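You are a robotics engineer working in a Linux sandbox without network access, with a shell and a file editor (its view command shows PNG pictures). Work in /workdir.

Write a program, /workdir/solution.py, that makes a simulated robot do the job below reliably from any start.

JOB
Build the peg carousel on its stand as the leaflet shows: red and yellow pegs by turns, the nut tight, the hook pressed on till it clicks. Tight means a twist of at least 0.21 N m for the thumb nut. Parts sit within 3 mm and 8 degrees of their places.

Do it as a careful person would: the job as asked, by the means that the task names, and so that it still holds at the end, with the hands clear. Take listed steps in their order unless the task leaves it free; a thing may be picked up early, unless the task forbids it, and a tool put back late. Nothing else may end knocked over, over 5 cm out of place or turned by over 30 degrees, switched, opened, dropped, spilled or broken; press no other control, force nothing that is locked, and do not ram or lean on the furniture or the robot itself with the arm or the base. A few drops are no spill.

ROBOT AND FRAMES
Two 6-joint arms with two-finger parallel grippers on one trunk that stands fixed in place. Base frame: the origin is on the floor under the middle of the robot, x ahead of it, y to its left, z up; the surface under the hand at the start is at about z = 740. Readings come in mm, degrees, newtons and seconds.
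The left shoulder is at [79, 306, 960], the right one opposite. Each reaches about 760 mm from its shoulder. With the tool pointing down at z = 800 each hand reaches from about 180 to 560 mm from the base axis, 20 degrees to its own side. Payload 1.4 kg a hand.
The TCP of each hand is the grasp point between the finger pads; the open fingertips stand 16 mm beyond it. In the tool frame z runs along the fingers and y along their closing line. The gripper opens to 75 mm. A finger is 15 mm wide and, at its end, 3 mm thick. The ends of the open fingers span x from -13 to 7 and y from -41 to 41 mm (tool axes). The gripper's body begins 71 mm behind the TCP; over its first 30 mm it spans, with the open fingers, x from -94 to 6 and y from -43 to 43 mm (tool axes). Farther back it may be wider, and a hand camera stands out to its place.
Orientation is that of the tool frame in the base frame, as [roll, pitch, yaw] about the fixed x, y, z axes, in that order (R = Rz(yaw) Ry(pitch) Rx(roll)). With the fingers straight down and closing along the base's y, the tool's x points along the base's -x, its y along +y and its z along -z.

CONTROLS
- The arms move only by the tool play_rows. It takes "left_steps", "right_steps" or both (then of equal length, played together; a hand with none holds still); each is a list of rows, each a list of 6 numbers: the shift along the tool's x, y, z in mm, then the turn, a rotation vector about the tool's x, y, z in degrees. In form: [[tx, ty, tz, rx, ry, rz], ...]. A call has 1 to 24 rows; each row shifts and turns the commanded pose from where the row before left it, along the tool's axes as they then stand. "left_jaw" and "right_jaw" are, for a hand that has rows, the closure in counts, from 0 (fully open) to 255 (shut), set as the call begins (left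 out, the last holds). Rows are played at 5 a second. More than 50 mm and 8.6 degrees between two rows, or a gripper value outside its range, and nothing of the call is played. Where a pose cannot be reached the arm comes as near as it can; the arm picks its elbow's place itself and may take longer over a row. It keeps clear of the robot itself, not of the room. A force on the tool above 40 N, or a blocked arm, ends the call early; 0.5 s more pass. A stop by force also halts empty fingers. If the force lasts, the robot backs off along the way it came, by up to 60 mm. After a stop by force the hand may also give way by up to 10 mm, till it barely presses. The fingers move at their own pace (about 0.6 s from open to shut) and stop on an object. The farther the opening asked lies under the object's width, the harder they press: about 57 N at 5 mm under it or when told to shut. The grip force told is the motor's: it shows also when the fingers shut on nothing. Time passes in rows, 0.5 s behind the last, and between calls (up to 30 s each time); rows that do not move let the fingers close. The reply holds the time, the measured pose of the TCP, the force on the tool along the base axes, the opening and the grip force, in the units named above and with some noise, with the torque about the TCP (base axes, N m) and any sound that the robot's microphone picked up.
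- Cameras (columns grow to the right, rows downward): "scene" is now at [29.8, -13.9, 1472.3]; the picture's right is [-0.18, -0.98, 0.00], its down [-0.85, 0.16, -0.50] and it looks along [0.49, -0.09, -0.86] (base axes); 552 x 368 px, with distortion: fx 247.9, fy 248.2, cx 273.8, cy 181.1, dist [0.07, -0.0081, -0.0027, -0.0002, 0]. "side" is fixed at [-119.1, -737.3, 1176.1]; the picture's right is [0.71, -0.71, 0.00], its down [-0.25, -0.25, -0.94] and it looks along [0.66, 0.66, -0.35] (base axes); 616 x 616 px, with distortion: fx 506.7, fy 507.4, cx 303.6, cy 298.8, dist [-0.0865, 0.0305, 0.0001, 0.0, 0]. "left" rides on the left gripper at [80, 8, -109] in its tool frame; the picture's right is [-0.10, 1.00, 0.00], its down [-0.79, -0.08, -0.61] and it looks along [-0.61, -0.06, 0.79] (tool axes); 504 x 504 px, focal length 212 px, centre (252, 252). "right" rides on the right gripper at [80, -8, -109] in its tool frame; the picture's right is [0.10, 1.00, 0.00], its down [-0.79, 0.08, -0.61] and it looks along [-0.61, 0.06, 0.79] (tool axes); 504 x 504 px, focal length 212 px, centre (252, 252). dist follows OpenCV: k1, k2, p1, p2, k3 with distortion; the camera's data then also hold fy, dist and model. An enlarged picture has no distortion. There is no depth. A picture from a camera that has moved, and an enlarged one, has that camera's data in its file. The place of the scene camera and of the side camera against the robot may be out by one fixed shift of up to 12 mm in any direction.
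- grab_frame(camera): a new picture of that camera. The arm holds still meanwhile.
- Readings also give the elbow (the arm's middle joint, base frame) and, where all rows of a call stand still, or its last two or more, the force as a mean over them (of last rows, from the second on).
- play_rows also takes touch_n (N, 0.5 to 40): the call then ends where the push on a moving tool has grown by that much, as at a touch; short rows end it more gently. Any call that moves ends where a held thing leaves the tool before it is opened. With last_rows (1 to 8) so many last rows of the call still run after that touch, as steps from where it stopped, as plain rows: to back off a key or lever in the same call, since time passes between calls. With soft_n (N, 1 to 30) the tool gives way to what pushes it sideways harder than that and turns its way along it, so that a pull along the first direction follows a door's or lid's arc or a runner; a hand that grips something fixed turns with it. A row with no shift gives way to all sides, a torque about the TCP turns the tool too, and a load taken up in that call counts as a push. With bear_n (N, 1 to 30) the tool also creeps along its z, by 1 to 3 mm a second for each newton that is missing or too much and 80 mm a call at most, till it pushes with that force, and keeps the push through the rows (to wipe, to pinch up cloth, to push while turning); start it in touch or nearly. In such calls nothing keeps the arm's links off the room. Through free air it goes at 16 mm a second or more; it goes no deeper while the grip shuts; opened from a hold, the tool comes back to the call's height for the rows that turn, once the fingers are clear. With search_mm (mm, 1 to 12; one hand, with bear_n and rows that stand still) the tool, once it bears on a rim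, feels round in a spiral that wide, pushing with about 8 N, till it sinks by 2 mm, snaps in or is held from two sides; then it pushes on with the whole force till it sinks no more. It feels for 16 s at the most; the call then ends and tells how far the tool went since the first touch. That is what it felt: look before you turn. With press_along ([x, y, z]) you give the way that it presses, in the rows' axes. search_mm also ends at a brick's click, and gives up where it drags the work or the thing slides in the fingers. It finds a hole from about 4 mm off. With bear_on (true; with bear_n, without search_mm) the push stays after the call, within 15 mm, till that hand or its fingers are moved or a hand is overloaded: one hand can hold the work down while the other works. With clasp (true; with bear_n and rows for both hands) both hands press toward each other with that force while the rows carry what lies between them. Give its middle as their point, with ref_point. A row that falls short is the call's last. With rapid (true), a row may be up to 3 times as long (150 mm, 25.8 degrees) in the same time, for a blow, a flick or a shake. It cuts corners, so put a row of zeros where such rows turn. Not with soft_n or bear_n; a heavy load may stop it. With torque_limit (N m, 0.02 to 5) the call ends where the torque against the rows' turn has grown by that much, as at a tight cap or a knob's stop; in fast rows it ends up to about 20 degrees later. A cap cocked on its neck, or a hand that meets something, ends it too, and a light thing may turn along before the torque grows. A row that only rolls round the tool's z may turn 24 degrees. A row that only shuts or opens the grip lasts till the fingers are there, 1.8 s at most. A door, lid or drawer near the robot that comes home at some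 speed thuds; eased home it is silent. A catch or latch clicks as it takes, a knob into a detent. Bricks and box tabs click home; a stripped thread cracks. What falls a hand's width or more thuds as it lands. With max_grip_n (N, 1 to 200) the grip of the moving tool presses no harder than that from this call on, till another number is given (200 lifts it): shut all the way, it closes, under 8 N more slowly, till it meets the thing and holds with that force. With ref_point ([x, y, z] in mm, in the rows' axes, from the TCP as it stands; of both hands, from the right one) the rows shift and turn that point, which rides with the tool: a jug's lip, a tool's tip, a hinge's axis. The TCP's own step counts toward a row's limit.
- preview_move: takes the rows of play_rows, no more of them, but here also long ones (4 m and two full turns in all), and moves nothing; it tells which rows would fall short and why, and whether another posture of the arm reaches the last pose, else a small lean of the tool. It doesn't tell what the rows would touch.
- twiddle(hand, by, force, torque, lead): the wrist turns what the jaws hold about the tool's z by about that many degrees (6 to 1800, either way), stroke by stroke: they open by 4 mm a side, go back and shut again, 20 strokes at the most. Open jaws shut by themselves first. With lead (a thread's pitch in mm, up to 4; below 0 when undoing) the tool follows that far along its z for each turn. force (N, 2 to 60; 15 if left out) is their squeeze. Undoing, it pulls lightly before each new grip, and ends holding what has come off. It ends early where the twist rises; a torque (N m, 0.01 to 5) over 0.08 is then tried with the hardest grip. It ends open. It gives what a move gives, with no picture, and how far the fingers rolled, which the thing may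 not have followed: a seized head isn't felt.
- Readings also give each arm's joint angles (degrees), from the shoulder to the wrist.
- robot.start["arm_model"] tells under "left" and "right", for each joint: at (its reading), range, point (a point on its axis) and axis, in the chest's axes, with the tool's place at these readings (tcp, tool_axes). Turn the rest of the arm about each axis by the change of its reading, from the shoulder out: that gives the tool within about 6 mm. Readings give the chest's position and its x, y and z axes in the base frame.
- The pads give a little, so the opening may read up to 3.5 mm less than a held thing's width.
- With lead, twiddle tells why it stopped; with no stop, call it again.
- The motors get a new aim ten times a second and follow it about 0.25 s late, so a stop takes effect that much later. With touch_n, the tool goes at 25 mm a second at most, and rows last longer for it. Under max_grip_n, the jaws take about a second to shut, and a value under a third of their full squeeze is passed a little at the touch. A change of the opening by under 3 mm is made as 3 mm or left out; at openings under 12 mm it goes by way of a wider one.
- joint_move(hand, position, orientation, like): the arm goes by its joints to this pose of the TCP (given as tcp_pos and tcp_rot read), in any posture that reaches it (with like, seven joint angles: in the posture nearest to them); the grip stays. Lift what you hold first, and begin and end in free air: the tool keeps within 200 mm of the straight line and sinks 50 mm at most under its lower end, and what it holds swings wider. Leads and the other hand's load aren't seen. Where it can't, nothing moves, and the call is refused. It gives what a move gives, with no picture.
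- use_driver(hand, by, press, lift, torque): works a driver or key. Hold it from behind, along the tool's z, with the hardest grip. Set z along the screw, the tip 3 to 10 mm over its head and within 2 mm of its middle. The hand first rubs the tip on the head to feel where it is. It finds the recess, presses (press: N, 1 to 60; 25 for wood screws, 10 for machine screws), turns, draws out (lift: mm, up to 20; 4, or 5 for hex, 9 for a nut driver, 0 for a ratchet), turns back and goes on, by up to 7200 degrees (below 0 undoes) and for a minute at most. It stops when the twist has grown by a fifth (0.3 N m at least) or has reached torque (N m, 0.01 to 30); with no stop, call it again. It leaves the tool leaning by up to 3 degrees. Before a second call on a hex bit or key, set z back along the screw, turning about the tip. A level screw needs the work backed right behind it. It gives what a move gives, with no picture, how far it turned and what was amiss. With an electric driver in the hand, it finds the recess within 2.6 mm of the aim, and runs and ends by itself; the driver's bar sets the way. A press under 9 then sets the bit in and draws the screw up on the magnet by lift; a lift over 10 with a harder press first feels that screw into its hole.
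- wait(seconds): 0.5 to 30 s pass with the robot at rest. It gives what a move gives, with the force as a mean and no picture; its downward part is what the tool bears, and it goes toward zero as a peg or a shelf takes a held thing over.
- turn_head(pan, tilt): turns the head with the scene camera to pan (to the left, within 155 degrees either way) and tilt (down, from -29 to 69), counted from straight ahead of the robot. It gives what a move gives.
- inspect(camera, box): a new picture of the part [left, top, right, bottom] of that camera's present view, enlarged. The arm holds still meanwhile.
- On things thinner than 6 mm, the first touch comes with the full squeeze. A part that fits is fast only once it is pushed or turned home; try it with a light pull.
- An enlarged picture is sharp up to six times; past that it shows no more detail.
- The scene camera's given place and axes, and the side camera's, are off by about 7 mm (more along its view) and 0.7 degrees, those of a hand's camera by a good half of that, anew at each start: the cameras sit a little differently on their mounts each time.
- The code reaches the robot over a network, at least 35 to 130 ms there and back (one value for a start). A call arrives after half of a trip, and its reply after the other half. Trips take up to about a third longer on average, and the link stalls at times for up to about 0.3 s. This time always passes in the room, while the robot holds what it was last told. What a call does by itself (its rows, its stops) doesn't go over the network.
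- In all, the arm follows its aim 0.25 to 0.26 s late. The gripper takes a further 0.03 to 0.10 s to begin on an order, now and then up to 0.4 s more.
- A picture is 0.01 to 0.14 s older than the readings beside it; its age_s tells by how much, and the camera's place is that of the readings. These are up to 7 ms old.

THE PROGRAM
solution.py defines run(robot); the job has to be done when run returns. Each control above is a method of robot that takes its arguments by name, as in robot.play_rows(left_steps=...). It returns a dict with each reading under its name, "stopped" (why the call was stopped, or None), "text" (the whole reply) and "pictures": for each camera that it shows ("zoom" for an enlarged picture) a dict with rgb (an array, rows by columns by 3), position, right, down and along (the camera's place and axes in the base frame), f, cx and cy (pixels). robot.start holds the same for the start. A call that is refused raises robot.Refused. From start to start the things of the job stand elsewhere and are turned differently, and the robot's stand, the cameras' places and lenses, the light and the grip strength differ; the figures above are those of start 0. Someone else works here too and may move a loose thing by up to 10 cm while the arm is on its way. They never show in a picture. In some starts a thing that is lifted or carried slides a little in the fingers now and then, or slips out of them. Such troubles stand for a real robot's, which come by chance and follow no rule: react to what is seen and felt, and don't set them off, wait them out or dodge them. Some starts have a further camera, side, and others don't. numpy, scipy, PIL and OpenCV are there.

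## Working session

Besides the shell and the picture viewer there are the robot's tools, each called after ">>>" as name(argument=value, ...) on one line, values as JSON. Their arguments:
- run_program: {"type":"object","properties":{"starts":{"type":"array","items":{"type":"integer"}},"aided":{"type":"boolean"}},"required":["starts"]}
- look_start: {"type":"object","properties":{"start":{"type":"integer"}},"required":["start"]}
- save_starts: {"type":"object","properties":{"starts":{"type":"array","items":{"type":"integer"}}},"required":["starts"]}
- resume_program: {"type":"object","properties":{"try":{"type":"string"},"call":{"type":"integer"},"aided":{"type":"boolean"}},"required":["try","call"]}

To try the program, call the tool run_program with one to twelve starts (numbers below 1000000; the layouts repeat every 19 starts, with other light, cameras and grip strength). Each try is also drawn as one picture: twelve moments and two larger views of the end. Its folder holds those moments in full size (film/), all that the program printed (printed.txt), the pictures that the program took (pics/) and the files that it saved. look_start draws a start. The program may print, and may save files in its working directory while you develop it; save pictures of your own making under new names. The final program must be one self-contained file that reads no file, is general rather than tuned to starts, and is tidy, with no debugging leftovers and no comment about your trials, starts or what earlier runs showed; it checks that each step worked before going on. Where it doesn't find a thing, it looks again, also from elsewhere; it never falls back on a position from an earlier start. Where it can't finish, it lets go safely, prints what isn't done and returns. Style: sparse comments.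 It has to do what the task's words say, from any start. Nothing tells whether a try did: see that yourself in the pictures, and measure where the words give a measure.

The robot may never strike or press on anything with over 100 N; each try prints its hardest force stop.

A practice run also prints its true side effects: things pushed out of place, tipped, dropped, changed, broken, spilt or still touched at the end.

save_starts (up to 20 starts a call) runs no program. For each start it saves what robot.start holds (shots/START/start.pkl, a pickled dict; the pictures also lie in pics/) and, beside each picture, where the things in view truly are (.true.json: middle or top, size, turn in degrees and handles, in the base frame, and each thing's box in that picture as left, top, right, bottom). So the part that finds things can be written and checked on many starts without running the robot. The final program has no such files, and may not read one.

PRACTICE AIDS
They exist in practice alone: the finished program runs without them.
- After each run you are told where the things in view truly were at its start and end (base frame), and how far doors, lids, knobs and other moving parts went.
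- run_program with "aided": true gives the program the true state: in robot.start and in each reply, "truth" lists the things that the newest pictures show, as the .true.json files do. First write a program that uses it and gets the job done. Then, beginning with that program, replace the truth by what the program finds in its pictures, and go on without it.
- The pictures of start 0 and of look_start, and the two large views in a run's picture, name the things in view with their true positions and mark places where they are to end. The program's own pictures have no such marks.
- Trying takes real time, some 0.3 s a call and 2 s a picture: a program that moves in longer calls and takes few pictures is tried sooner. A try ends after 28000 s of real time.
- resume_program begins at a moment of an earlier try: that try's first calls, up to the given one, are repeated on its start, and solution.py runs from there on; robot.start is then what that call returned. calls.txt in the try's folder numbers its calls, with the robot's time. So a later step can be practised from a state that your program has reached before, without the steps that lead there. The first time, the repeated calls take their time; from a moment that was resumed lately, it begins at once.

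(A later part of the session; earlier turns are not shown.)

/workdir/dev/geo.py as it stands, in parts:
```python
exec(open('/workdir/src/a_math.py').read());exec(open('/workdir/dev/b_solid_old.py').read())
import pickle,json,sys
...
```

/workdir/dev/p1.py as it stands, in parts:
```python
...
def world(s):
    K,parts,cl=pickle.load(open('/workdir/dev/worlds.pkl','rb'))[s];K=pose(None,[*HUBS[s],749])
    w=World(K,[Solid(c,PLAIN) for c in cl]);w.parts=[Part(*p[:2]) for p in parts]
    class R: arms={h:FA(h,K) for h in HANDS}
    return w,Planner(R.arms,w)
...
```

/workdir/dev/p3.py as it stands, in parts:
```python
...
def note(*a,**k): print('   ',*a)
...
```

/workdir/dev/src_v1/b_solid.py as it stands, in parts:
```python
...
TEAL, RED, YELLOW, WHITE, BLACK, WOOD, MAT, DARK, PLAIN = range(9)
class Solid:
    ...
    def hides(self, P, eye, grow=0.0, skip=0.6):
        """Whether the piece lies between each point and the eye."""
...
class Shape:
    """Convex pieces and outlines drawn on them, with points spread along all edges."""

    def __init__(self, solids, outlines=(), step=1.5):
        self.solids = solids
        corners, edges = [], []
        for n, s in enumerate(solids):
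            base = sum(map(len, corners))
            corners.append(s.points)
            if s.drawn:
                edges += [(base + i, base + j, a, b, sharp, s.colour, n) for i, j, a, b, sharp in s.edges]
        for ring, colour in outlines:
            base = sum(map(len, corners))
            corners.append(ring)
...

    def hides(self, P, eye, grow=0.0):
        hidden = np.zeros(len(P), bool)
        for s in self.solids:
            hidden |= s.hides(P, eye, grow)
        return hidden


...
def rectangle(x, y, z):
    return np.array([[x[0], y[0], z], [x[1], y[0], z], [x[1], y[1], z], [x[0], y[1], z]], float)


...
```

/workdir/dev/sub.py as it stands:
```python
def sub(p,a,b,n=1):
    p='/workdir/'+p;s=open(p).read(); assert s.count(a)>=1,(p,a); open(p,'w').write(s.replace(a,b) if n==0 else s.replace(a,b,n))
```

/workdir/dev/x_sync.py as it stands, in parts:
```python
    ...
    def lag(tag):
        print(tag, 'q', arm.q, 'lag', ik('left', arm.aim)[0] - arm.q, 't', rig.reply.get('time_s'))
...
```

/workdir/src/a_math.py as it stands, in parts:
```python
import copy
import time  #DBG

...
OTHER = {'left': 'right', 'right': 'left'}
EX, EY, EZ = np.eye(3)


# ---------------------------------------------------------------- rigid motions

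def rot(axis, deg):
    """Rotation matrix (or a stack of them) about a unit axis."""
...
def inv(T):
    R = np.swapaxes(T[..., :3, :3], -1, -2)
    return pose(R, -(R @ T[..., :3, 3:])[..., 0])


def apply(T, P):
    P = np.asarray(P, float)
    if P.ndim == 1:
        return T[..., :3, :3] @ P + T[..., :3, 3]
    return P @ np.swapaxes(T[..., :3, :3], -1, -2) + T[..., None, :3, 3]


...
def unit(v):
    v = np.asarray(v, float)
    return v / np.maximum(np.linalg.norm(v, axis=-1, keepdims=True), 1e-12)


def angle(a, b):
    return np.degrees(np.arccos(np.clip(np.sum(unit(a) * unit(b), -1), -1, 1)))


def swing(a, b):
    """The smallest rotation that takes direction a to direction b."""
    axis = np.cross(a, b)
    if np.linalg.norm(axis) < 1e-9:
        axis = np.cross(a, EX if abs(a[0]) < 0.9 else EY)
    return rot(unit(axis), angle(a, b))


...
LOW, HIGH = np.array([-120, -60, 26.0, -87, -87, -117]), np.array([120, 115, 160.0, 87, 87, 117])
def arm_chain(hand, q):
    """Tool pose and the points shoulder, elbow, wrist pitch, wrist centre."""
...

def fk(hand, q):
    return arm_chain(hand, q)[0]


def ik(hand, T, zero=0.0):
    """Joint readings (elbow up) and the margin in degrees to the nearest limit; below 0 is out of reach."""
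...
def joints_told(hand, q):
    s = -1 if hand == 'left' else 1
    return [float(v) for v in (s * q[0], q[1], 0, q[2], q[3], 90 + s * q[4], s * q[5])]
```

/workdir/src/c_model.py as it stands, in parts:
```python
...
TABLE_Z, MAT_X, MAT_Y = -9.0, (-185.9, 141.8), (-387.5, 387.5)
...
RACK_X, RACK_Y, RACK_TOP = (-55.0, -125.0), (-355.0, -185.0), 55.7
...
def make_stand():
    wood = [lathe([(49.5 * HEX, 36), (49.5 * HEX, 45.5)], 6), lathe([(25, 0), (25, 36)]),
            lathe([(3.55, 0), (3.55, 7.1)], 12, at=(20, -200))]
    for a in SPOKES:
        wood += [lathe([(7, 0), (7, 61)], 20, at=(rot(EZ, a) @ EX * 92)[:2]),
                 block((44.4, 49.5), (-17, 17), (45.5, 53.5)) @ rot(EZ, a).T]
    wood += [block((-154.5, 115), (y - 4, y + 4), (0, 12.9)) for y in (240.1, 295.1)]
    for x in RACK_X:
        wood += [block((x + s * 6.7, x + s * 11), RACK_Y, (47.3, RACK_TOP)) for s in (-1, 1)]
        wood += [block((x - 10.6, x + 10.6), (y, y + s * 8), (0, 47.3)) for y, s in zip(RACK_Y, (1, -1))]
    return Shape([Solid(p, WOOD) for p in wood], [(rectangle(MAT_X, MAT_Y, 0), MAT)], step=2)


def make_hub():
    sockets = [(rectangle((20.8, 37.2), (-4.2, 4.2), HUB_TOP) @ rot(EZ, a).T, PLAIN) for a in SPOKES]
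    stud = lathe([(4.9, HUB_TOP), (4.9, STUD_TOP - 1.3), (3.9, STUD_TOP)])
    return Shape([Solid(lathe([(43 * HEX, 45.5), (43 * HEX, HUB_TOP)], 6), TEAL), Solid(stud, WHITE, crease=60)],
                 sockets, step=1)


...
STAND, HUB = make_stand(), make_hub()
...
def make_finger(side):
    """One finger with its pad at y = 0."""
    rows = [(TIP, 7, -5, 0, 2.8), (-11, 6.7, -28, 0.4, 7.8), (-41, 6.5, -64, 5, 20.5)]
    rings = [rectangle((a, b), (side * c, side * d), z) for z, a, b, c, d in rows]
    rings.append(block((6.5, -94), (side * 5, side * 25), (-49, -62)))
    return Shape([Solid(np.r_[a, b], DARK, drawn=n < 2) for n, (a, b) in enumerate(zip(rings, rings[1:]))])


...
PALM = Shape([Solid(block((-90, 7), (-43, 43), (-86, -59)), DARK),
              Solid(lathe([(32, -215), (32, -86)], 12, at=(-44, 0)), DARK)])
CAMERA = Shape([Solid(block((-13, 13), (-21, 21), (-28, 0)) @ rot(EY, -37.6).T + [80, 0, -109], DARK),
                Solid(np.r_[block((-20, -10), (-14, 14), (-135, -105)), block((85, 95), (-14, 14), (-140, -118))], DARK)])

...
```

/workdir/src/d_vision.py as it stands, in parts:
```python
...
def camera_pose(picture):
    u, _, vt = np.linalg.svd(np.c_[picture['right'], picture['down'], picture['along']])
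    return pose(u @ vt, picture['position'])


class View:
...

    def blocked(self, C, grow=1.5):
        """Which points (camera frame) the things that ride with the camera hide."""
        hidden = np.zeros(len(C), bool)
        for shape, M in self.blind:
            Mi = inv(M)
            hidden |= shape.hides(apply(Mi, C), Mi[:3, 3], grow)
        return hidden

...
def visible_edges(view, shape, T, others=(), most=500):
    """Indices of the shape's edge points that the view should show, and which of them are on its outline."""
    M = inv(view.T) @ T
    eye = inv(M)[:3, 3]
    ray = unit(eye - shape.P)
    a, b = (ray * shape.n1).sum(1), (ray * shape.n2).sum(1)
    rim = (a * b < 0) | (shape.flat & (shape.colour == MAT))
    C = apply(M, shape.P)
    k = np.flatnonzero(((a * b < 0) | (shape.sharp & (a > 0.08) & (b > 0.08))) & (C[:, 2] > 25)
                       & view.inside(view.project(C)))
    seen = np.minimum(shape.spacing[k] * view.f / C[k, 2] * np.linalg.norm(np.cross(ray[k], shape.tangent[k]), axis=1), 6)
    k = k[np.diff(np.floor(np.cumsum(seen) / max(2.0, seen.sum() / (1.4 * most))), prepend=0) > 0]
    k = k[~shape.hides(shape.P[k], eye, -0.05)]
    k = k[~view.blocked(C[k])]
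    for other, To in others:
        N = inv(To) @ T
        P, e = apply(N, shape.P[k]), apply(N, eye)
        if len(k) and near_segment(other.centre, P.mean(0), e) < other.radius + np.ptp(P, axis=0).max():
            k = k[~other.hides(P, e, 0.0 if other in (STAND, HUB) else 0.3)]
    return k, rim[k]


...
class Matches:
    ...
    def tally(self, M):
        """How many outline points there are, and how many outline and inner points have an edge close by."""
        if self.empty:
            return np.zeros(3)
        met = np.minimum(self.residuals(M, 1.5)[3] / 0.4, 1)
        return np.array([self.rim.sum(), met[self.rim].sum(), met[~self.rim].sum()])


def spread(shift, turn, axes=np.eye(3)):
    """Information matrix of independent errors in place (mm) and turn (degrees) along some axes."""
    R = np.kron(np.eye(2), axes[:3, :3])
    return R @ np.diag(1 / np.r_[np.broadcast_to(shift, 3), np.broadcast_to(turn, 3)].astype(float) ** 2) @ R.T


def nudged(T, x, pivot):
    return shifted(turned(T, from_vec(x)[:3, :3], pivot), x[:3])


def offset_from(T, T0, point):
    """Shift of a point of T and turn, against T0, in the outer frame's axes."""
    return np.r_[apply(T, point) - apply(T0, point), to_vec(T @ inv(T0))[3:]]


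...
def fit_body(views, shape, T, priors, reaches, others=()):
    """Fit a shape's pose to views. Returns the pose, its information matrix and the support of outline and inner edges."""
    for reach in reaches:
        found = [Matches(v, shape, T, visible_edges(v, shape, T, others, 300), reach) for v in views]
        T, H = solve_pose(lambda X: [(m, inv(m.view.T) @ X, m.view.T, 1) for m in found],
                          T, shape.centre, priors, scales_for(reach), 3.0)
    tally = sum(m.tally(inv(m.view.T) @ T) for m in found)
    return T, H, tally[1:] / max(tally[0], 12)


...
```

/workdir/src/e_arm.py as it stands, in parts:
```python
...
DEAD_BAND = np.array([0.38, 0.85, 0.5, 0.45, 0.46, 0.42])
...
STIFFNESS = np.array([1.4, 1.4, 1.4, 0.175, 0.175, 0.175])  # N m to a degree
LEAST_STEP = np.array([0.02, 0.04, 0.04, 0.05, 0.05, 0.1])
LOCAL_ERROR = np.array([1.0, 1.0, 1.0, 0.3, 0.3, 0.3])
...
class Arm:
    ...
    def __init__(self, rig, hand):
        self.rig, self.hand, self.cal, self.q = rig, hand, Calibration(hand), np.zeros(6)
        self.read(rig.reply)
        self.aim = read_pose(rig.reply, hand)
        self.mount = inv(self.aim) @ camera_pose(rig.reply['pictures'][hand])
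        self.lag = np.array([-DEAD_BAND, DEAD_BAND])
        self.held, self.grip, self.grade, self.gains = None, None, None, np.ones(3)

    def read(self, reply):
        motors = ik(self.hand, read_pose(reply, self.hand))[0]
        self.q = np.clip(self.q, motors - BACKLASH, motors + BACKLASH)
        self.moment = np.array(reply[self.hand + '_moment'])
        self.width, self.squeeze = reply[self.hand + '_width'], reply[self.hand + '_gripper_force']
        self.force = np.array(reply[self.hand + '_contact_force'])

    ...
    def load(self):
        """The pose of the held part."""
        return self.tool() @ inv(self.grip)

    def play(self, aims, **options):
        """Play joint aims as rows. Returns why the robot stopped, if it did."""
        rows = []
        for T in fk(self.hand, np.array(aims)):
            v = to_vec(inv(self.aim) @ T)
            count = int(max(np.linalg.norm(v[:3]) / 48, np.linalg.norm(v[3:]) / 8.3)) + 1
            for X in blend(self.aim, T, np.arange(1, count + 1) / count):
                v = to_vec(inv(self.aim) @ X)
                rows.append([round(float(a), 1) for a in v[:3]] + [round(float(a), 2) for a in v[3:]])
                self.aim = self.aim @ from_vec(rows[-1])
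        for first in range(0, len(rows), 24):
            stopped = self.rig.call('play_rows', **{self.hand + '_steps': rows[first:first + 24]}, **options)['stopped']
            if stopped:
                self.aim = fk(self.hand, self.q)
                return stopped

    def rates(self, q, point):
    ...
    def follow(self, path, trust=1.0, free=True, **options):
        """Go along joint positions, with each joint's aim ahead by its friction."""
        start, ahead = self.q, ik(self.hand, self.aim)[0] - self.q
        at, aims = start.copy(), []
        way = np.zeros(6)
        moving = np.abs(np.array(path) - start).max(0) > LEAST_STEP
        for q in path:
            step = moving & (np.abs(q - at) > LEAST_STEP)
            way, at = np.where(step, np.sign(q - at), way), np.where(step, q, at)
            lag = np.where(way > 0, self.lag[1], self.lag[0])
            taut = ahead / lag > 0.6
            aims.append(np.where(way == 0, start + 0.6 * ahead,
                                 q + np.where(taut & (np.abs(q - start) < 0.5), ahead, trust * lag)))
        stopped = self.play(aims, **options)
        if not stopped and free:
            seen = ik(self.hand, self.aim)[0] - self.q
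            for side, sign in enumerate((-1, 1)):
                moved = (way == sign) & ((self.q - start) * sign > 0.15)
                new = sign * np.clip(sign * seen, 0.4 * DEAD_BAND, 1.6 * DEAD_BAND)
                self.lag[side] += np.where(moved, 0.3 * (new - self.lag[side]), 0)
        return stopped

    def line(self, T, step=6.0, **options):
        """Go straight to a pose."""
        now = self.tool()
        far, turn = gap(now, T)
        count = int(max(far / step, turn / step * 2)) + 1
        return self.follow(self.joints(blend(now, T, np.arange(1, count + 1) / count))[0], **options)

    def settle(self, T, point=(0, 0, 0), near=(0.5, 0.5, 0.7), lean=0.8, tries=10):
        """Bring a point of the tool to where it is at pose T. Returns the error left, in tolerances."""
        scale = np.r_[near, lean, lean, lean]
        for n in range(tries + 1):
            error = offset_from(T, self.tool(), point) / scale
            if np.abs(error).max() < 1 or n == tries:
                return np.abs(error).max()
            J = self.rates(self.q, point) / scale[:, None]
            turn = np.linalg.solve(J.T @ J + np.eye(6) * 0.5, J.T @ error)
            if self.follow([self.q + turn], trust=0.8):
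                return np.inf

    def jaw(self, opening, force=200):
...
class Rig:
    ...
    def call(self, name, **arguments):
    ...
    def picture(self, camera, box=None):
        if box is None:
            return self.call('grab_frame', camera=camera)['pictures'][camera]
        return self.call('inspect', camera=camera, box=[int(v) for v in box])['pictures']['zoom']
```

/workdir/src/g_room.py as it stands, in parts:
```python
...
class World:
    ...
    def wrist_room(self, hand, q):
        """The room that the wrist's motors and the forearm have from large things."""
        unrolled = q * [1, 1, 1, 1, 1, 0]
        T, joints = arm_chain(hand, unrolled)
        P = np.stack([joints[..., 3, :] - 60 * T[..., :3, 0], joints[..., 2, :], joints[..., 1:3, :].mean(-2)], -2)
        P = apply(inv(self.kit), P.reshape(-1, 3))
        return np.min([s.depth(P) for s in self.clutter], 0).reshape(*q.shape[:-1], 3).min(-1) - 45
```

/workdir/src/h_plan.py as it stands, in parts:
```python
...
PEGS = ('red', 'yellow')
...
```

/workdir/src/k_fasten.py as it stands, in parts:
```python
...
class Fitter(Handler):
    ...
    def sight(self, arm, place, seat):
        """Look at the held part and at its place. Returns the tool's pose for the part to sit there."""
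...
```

```bash
cd /workdir; cp -r src /workdir/dev/src_022; cat > /tmp/e1.py <<'E'
exec(open('/workdir/dev/sub.py').read())
A,B,C,D,Ee='/workdir/src/a_math.py','/workdir/src/b_solid.py','/workdir/src/c_model.py','/workdir/src/d_vision.py','/workdir/src/e_arm.py'
sub(A,'''EX, EY, EZ = np.eye(3)
''','''EX, EY, EZ = np.eye(3)


class Trouble(Exception):
    """A step didn't work out."""
''')
sub(A,'''def fk(hand, q):''','''def link_points(hand, q):
    """Points along the forearm and in the wrist's motors."""
    T, joints = arm_chain(hand, q * np.array([1, 1, 1, 1, 1, 0]))
    elbow, pitch, wrist = np.moveaxis(joints[..., 1:, :], -2, 0)
    return np.stack([elbow, (elbow + pitch) / 2, pitch, wrist, wrist - 60 * T[..., :3, 0]], -2)


def fk(hand, q):''')
sub(B,'''    """Convex pieces and outlines drawn on them, with points spread along all edges."""

    def __init__(self, solids, outlines=(), step=1.5):
        self.solids = solids
''','''    """Convex pieces and outlines drawn on them, with points spread along all edges. halo is how loosely it is known."""

    def __init__(self, solids, outlines=(), step=1.5, halo=0.3):
        self.solids, self.halo = solids, halo
''')
sub(B,'''    def hides(self, P, eye, grow=0.0):
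        hidden = np.zeros(len(P), bool)
        for s in self.solids:
            hidden |= s.hides(P, eye, grow)
''','''    def hides(self, P, eye, grow=None):
        hidden = np.zeros(len(P), bool)
        for s in self.solids:
            hidden |= s.hides(P, eye, self.halo if grow is None else grow)
''')
sub(C,"[(rectangle(MAT_X, MAT_Y, 0), MAT)], step=2)","[(rectangle(MAT_X, MAT_Y, 0), MAT)], step=2, halo=0)")
sub(C,"sockets, step=1)","sockets, step=1, halo=0)")
sub(C,"for n, (a, b) in enumerate(zip(rings, rings[1:]))])","for n, (a, b) in enumerate(zip(rings, rings[1:]))], halo=1.5)")
sub(C,"12, at=(-44, 0)), DARK)])","12, at=(-44, 0)), DARK)], halo=1.5)")
sub(C,"(-140, -118))], DARK)])","(-140, -118))], DARK)], halo=3)")
sub(D,'''    def blocked(self, C, grow=1.5):''','''    def blocked(self, C):''')
sub(D,"Mi[:3, 3], grow)","Mi[:3, 3], 1.5)")
sub(D,"k = k[~other.hides(P, e, 0.0 if other in (STAND, HUB) else 0.3)]","k = k[~other.hides(P, e)]")
sub(D,'''def nudged(T, x, pivot):''','''def doubt_of(shift, turn, axes=np.eye(3)):
    """The covariance of such errors."""
    return np.linalg.inv(spread(shift, turn, axes))


def nudged(T, x, pivot):''')
sub(D,'''    """Fit a shape's pose to views. Returns the pose, its information matrix and the support of outline and inner edges."""''',
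'''    """Fit a shape's pose to views.

    Returns the pose, its information matrix, and the support of outline and inner edges with the outline's length."""''')
sub(D,"    return T, H, tally[1:] / max(tally[0], 12)\n",'''    return T, H, np.r_[tally[1:] / max(tally[0], 12), tally[0]]


def fuse(views, shape, T, doubt, start, hiding):
    """Fit a pose to views in turn, each with a small error of its own. hiding(T) tells what may hide the shape.

    Returns the pose and, for each view, the pose as it shows there, its edge support and how well it is in sight."""
    fits = {}
    for view in views:
        centre = apply(T, shape.centre)
        ray = centre - view.T[:3, 3]
        axes, distance = swing(EZ, unit(ray)), np.linalg.norm(ray)
        total = doubt + doubt_of([0.25, 0.25, 0.012 * distance], [0.8, 0.8, 0.3], axes)
        aside = np.sqrt(np.diag(axes.T @ total[:3, :3] @ axes)[:2].max())
        aside += 0.6 * shape.radius * np.radians(np.sqrt(np.diag(total)[3:].max()))
        reaches = [r for r in (24, 14, 8) if r < 2.5 * aside * view.f / distance]
        X = start
        for some in filter(None, (reaches, [5, 3])):
            X, H, support = fit_body([view], shape, X, [(T, np.linalg.inv(total))], some, hiding(X))
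        fits[view] = X, support[0], min(support[2] / 50, 1)
        if support[0] > 0.42 and support[2] > 15:
            gain = doubt @ np.linalg.inv(total)
            start = T = nudged(T, gain @ offset_from(X, T, shape.centre), centre)
            doubt = doubt - gain @ (total - np.linalg.inv(H)) @ gain.T
    return T, fits
''')
sub(Ee,'''        self.mount = inv(self.aim) @ camera_pose(rig.reply['pictures'][hand])
''','''        picture = rig.reply['pictures'][hand]
        self.mount = inv(self.aim) @ camera_pose(picture)
        self.lens = picture['f'], np.array([picture['cx'], picture['cy']]), len(picture['rgb'])
''')
sub(Ee,'''        """Play joint aims as rows. Returns why the robot stopped, if it did."""
        rows = []
        for T in fk(self.hand, np.array(aims)):''','''        """Play joint aims as rows. Only a touch that was asked for may end them early."""
        rows = []
        for T in fk(self.hand, np.clip(aims, LOW - AIM_SPARE, HIGH + AIM_SPARE)):''')
sub(Ee,'''            stopped = self.rig.call('play_rows', **{self.hand + '_steps': rows[first:first + 24]}, **options)['stopped']
            if stopped:
                self.aim = fk(self.hand, self.q)
                return stopped
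''','''            reply = self.rig.call('play_rows', **{self.hand + '_steps': rows[first:first + 24]}, **options)
            if reply['stopped'] or 'out of reach' in reply['text']:
                self.relax()
                if 'touch_n' in options:
                    return
                raise Trouble(f"the {self.hand} hand stopped short: {reply['stopped'] or 'out of reach'}")

    def relax(self):
        """Command the arm to where it is, so that its aim is known again."""
        self.aim = fk(self.hand, np.clip(self.q, LOW, HIGH))
        note('relax', self.hand)  #DBG
        with contextlib.suppress(self.rig.robot.Refused):
            self.rig.call('joint_move', hand=self.hand, position=self.aim[:3, 3].tolist(), like=joints_told(self.hand, self.q),
                          orientation=Rotation.from_matrix(self.aim[:3, :3]).as_euler('xyz', degrees=True).tolist())
''')
sub(Ee,'''        stopped = self.play(aims, **options)
        if not stopped and free:
            seen = ik(self.hand, self.aim)[0] - self.q
            for side''','''        self.play(aims, **options)
        seen = ik(self.hand, self.aim)[0] - self.q
        if free and (np.abs(seen) > DEAD_BAND + 2.5).any():
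            self.relax()
        elif free:
            for side''')
sub(Ee,'''new - self.lag[side]), 0)
        return stopped
''','''new - self.lag[side]), 0)
''')
sub(Ee,"        return self.follow(self.joints(blend","        self.follow(self.joints(blend")
sub(Ee,'''            if self.follow([self.q + turn], trust=0.8):
                return np.inf
''','''            self.follow([self.q + turn * min(1, 3 / np.abs(turn).max())], trust=0.8)
''')
sub(Ee,"LEAST_STEP =","AIM_SPARE = np.array([1.0, 1.0, 4.0, 0.6, 0.6, 0.6])\nLEAST_STEP =")
sub(A,"import copy\n","import contextlib\nimport copy\n")
G='/workdir/src/g_room.py'
sub(G,'''        unrolled = q * [1, 1, 1, 1, 1, 0]
        T, joints = arm_chain(hand, unrolled)
        P = np.stack([joints[..., 3, :] - 60 * T[..., :3, 0], joints[..., 2, :], joints[..., 1:3, :].mean(-2)], -2)
        P = apply(inv(self.kit), P.reshape(-1, 3))
''','''        P = apply(inv(self.kit), link_points(hand, q)[..., [1, 2, 4], :].reshape(-1, 3))
''')
E
python3 /tmp/e1.py; cat dev/p1.py; python3 - <<'E'
exec(open('/workdir/dev/p1.py').read())
W=pickle.load(open('/workdir/dev/worlds.pkl','rb'))
for s in range(19):
    w=world(s);w=w[0] if isinstance(w,tuple) else w
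    w=getattr(w,'world',w)
    out=[]
    for p in w.parts:
        if p.kind in PEGS:
            c=p.centre;t=angle(p.T[:3,2],EZ);slot=min(abs(c[0]-x) for x in RACK_X)
            if not (t<3.5 and c[2]<33.5) : out.append('%s(%.0f %.0f %.1f t%.0f s%.0f y%.0f)'%(p.kind[0],*c,t,slot,np.degrees(np.arctan2(p.T[1,0],p.T[0,0]))%180))
    print(s,*out)
E
```

```text
import time;t=time.time()
exec(open('/workdir/dev/lib.py').read());print('load',time.time()-t,{k:len(g.T) for k,g in GRASPS.items()},{k:len(SKINS[s]) for k,s in SHAPES.items()},len(SKINS[STAND]))
class FA:
    def __init__(s,h,K): s.h=h;s.K=K
    def joints(s,T): return ik(s.h,s.K@T)
def world(s):
    K,parts,cl=pickle.load(open('/workdir/dev/worlds.pkl','rb'))[s];K=pose(None,[*HUBS[s],749])
    w=World(K,[Solid(c,PLAIN) for c in cl]);w.parts=[Part(*p[:2]) for p in parts]
    class R: arms={h:FA(h,K) for h in HANDS}
    return w,Planner(R.arms,w)
NO=np.zeros((0,4))
if __name__=='__main__':
  for s in map(int,sys.argv[1:]):
    w,P=world(s);out=[];t=time.time();G={}
    for p in w.parts:
        c=P.costs(p,p.T[None],30,ghosts=NO)[0]+GRASPS[p.kind].cost
        if p.kind not in G: G[p.kind]=np.array([P.costs(p,X[:1] if p.kind in('cover','nut') and 0 else X,HOVER[p.kind]).min(0) for X in PLACES[p.kind].values()])
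        d=(G[p.kind]+c).min((1,2))
        out.append(f'{p.kind[:3]} {c.min():.1f}:'+','.join('%.0f'%x if x<99 else '-' for x in d))
    print(s,'%.1fs'%(time.time()-t),' | '.join(out))
load 3.6025431156158447 {'arm': 9994, 'red': 1969, 'cover': 2565, 'nut': 4992, 'hook': 4932, 'yellow': 1969} {'arm': 586, 'red': 464, 'yellow': 464, 'cover': 978, 'nut': 247, 'hook': 739} 5303
0 r(-76 -190 36.8 t3 s21 y48) r(-55 -271 37.3 t1 s0 y92) y(-145 -314 37.4 t5 s20 y139) y(-125 -220 37.2 t0 s0 y89)
1
2 r(-55 -270 37.6 t1 s0 y90)
3 y(-142 -191 36.9 t4 s17 y101) y(-125 -270 37.4 t0 s0 y89)
4 r(-55 -320 37.3 t1 s0 y89) r(-55 -270 37.4 t1 s0 y92) y(-125 -270 37.6 t0 s0 y90) y(-108 -234 37.2 t2 s17 y91)
5
6 r(-55 -320 37.3 t1 s0 y89) r(-55 -270 37.4 t1 s0 y90) y(-125 -320 37.4 t0 s0 y89) y(-125 -270 37.5 t0 s0 y90)
7 r(-55 -320 37.3 t1 s0 y90) y(-125 -270 37.5 t0 s0 y91) y(-125 -320 37.5 t0 s0 y91)
8 r(-29 -280 11.2 t95 s26 y138) y(-125 -320 37.4 t0 s0 y89) y(-125 -270 37.1 t0 s0 y89)
9 r(-75 -189 37.7 t1 s20 y126)
10 y(-125 -258 37.4 t1 s0 y92)
11 r(-55 -320 37.3 t1 s0 y91) y(-127 -273 11.6 t96 s2 y167) y(-125 -320 37.5 t0 s0 y89)
12
13 r(-55 -220 37.6 t1 s0 y90) r(-45 -307 13.7 t96 s10 y87)
14 r(-55 -321 37.3 t1 s0 y89) y(-184 -272 8.4 t98 s59 y170)
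15 r(-55 -320 37.5 t1 s0 y89)
16 y(-125 -320 37.5 t1 s0 y89)
17 r(-55 -320 37.5 t1 s0 y91) r(-79 -224 11.7 t96 s24 y164) y(-146 -355 36.7 t3 s21 y131)
18 r(-55 -220 37.3 t1 s0 y92) y(-125 -270 37.3 t0 s0 y89)Traceback (most recent call last):
  File "/tmp/e1.py", line 3, in <module>
    sub(A,'''EX, EY, EZ = np.eye(3)
    ~~~^^^^^^^^^^^^^^^^^^^^^^^^^^^^
    ''','''EX, EY, EZ = np.eye(3)
    ^^^^^^^^^^^^^^^^^^^^^^^^^^^^^
    ...<3 lines>...
        """A step didn't work out."""
        ^^^^^^^^^^^^^^^^^^^^^^^^^^^^^
    ''')
    ^^^^
  File "<string>", line 2, in sub
FileNotFoundError: [Errno 2] No such file or directory: '/workdir//workdir/src/a_math.py'
```

```bash
cd /workdir; cat dev/sub.py; sed -i "s#'/workdir/src/#'src/#g" /tmp/e1.py; python3 /tmp/e1.py && echo ok
```

```text
def sub(p,a,b,n=1):
    p='/workdir/'+p;s=open(p).read(); assert s.count(a)>=1,(p,a); open(p,'w').write(s.replace(a,b) if n==0 else s.replace(a,b,n))
ok
```

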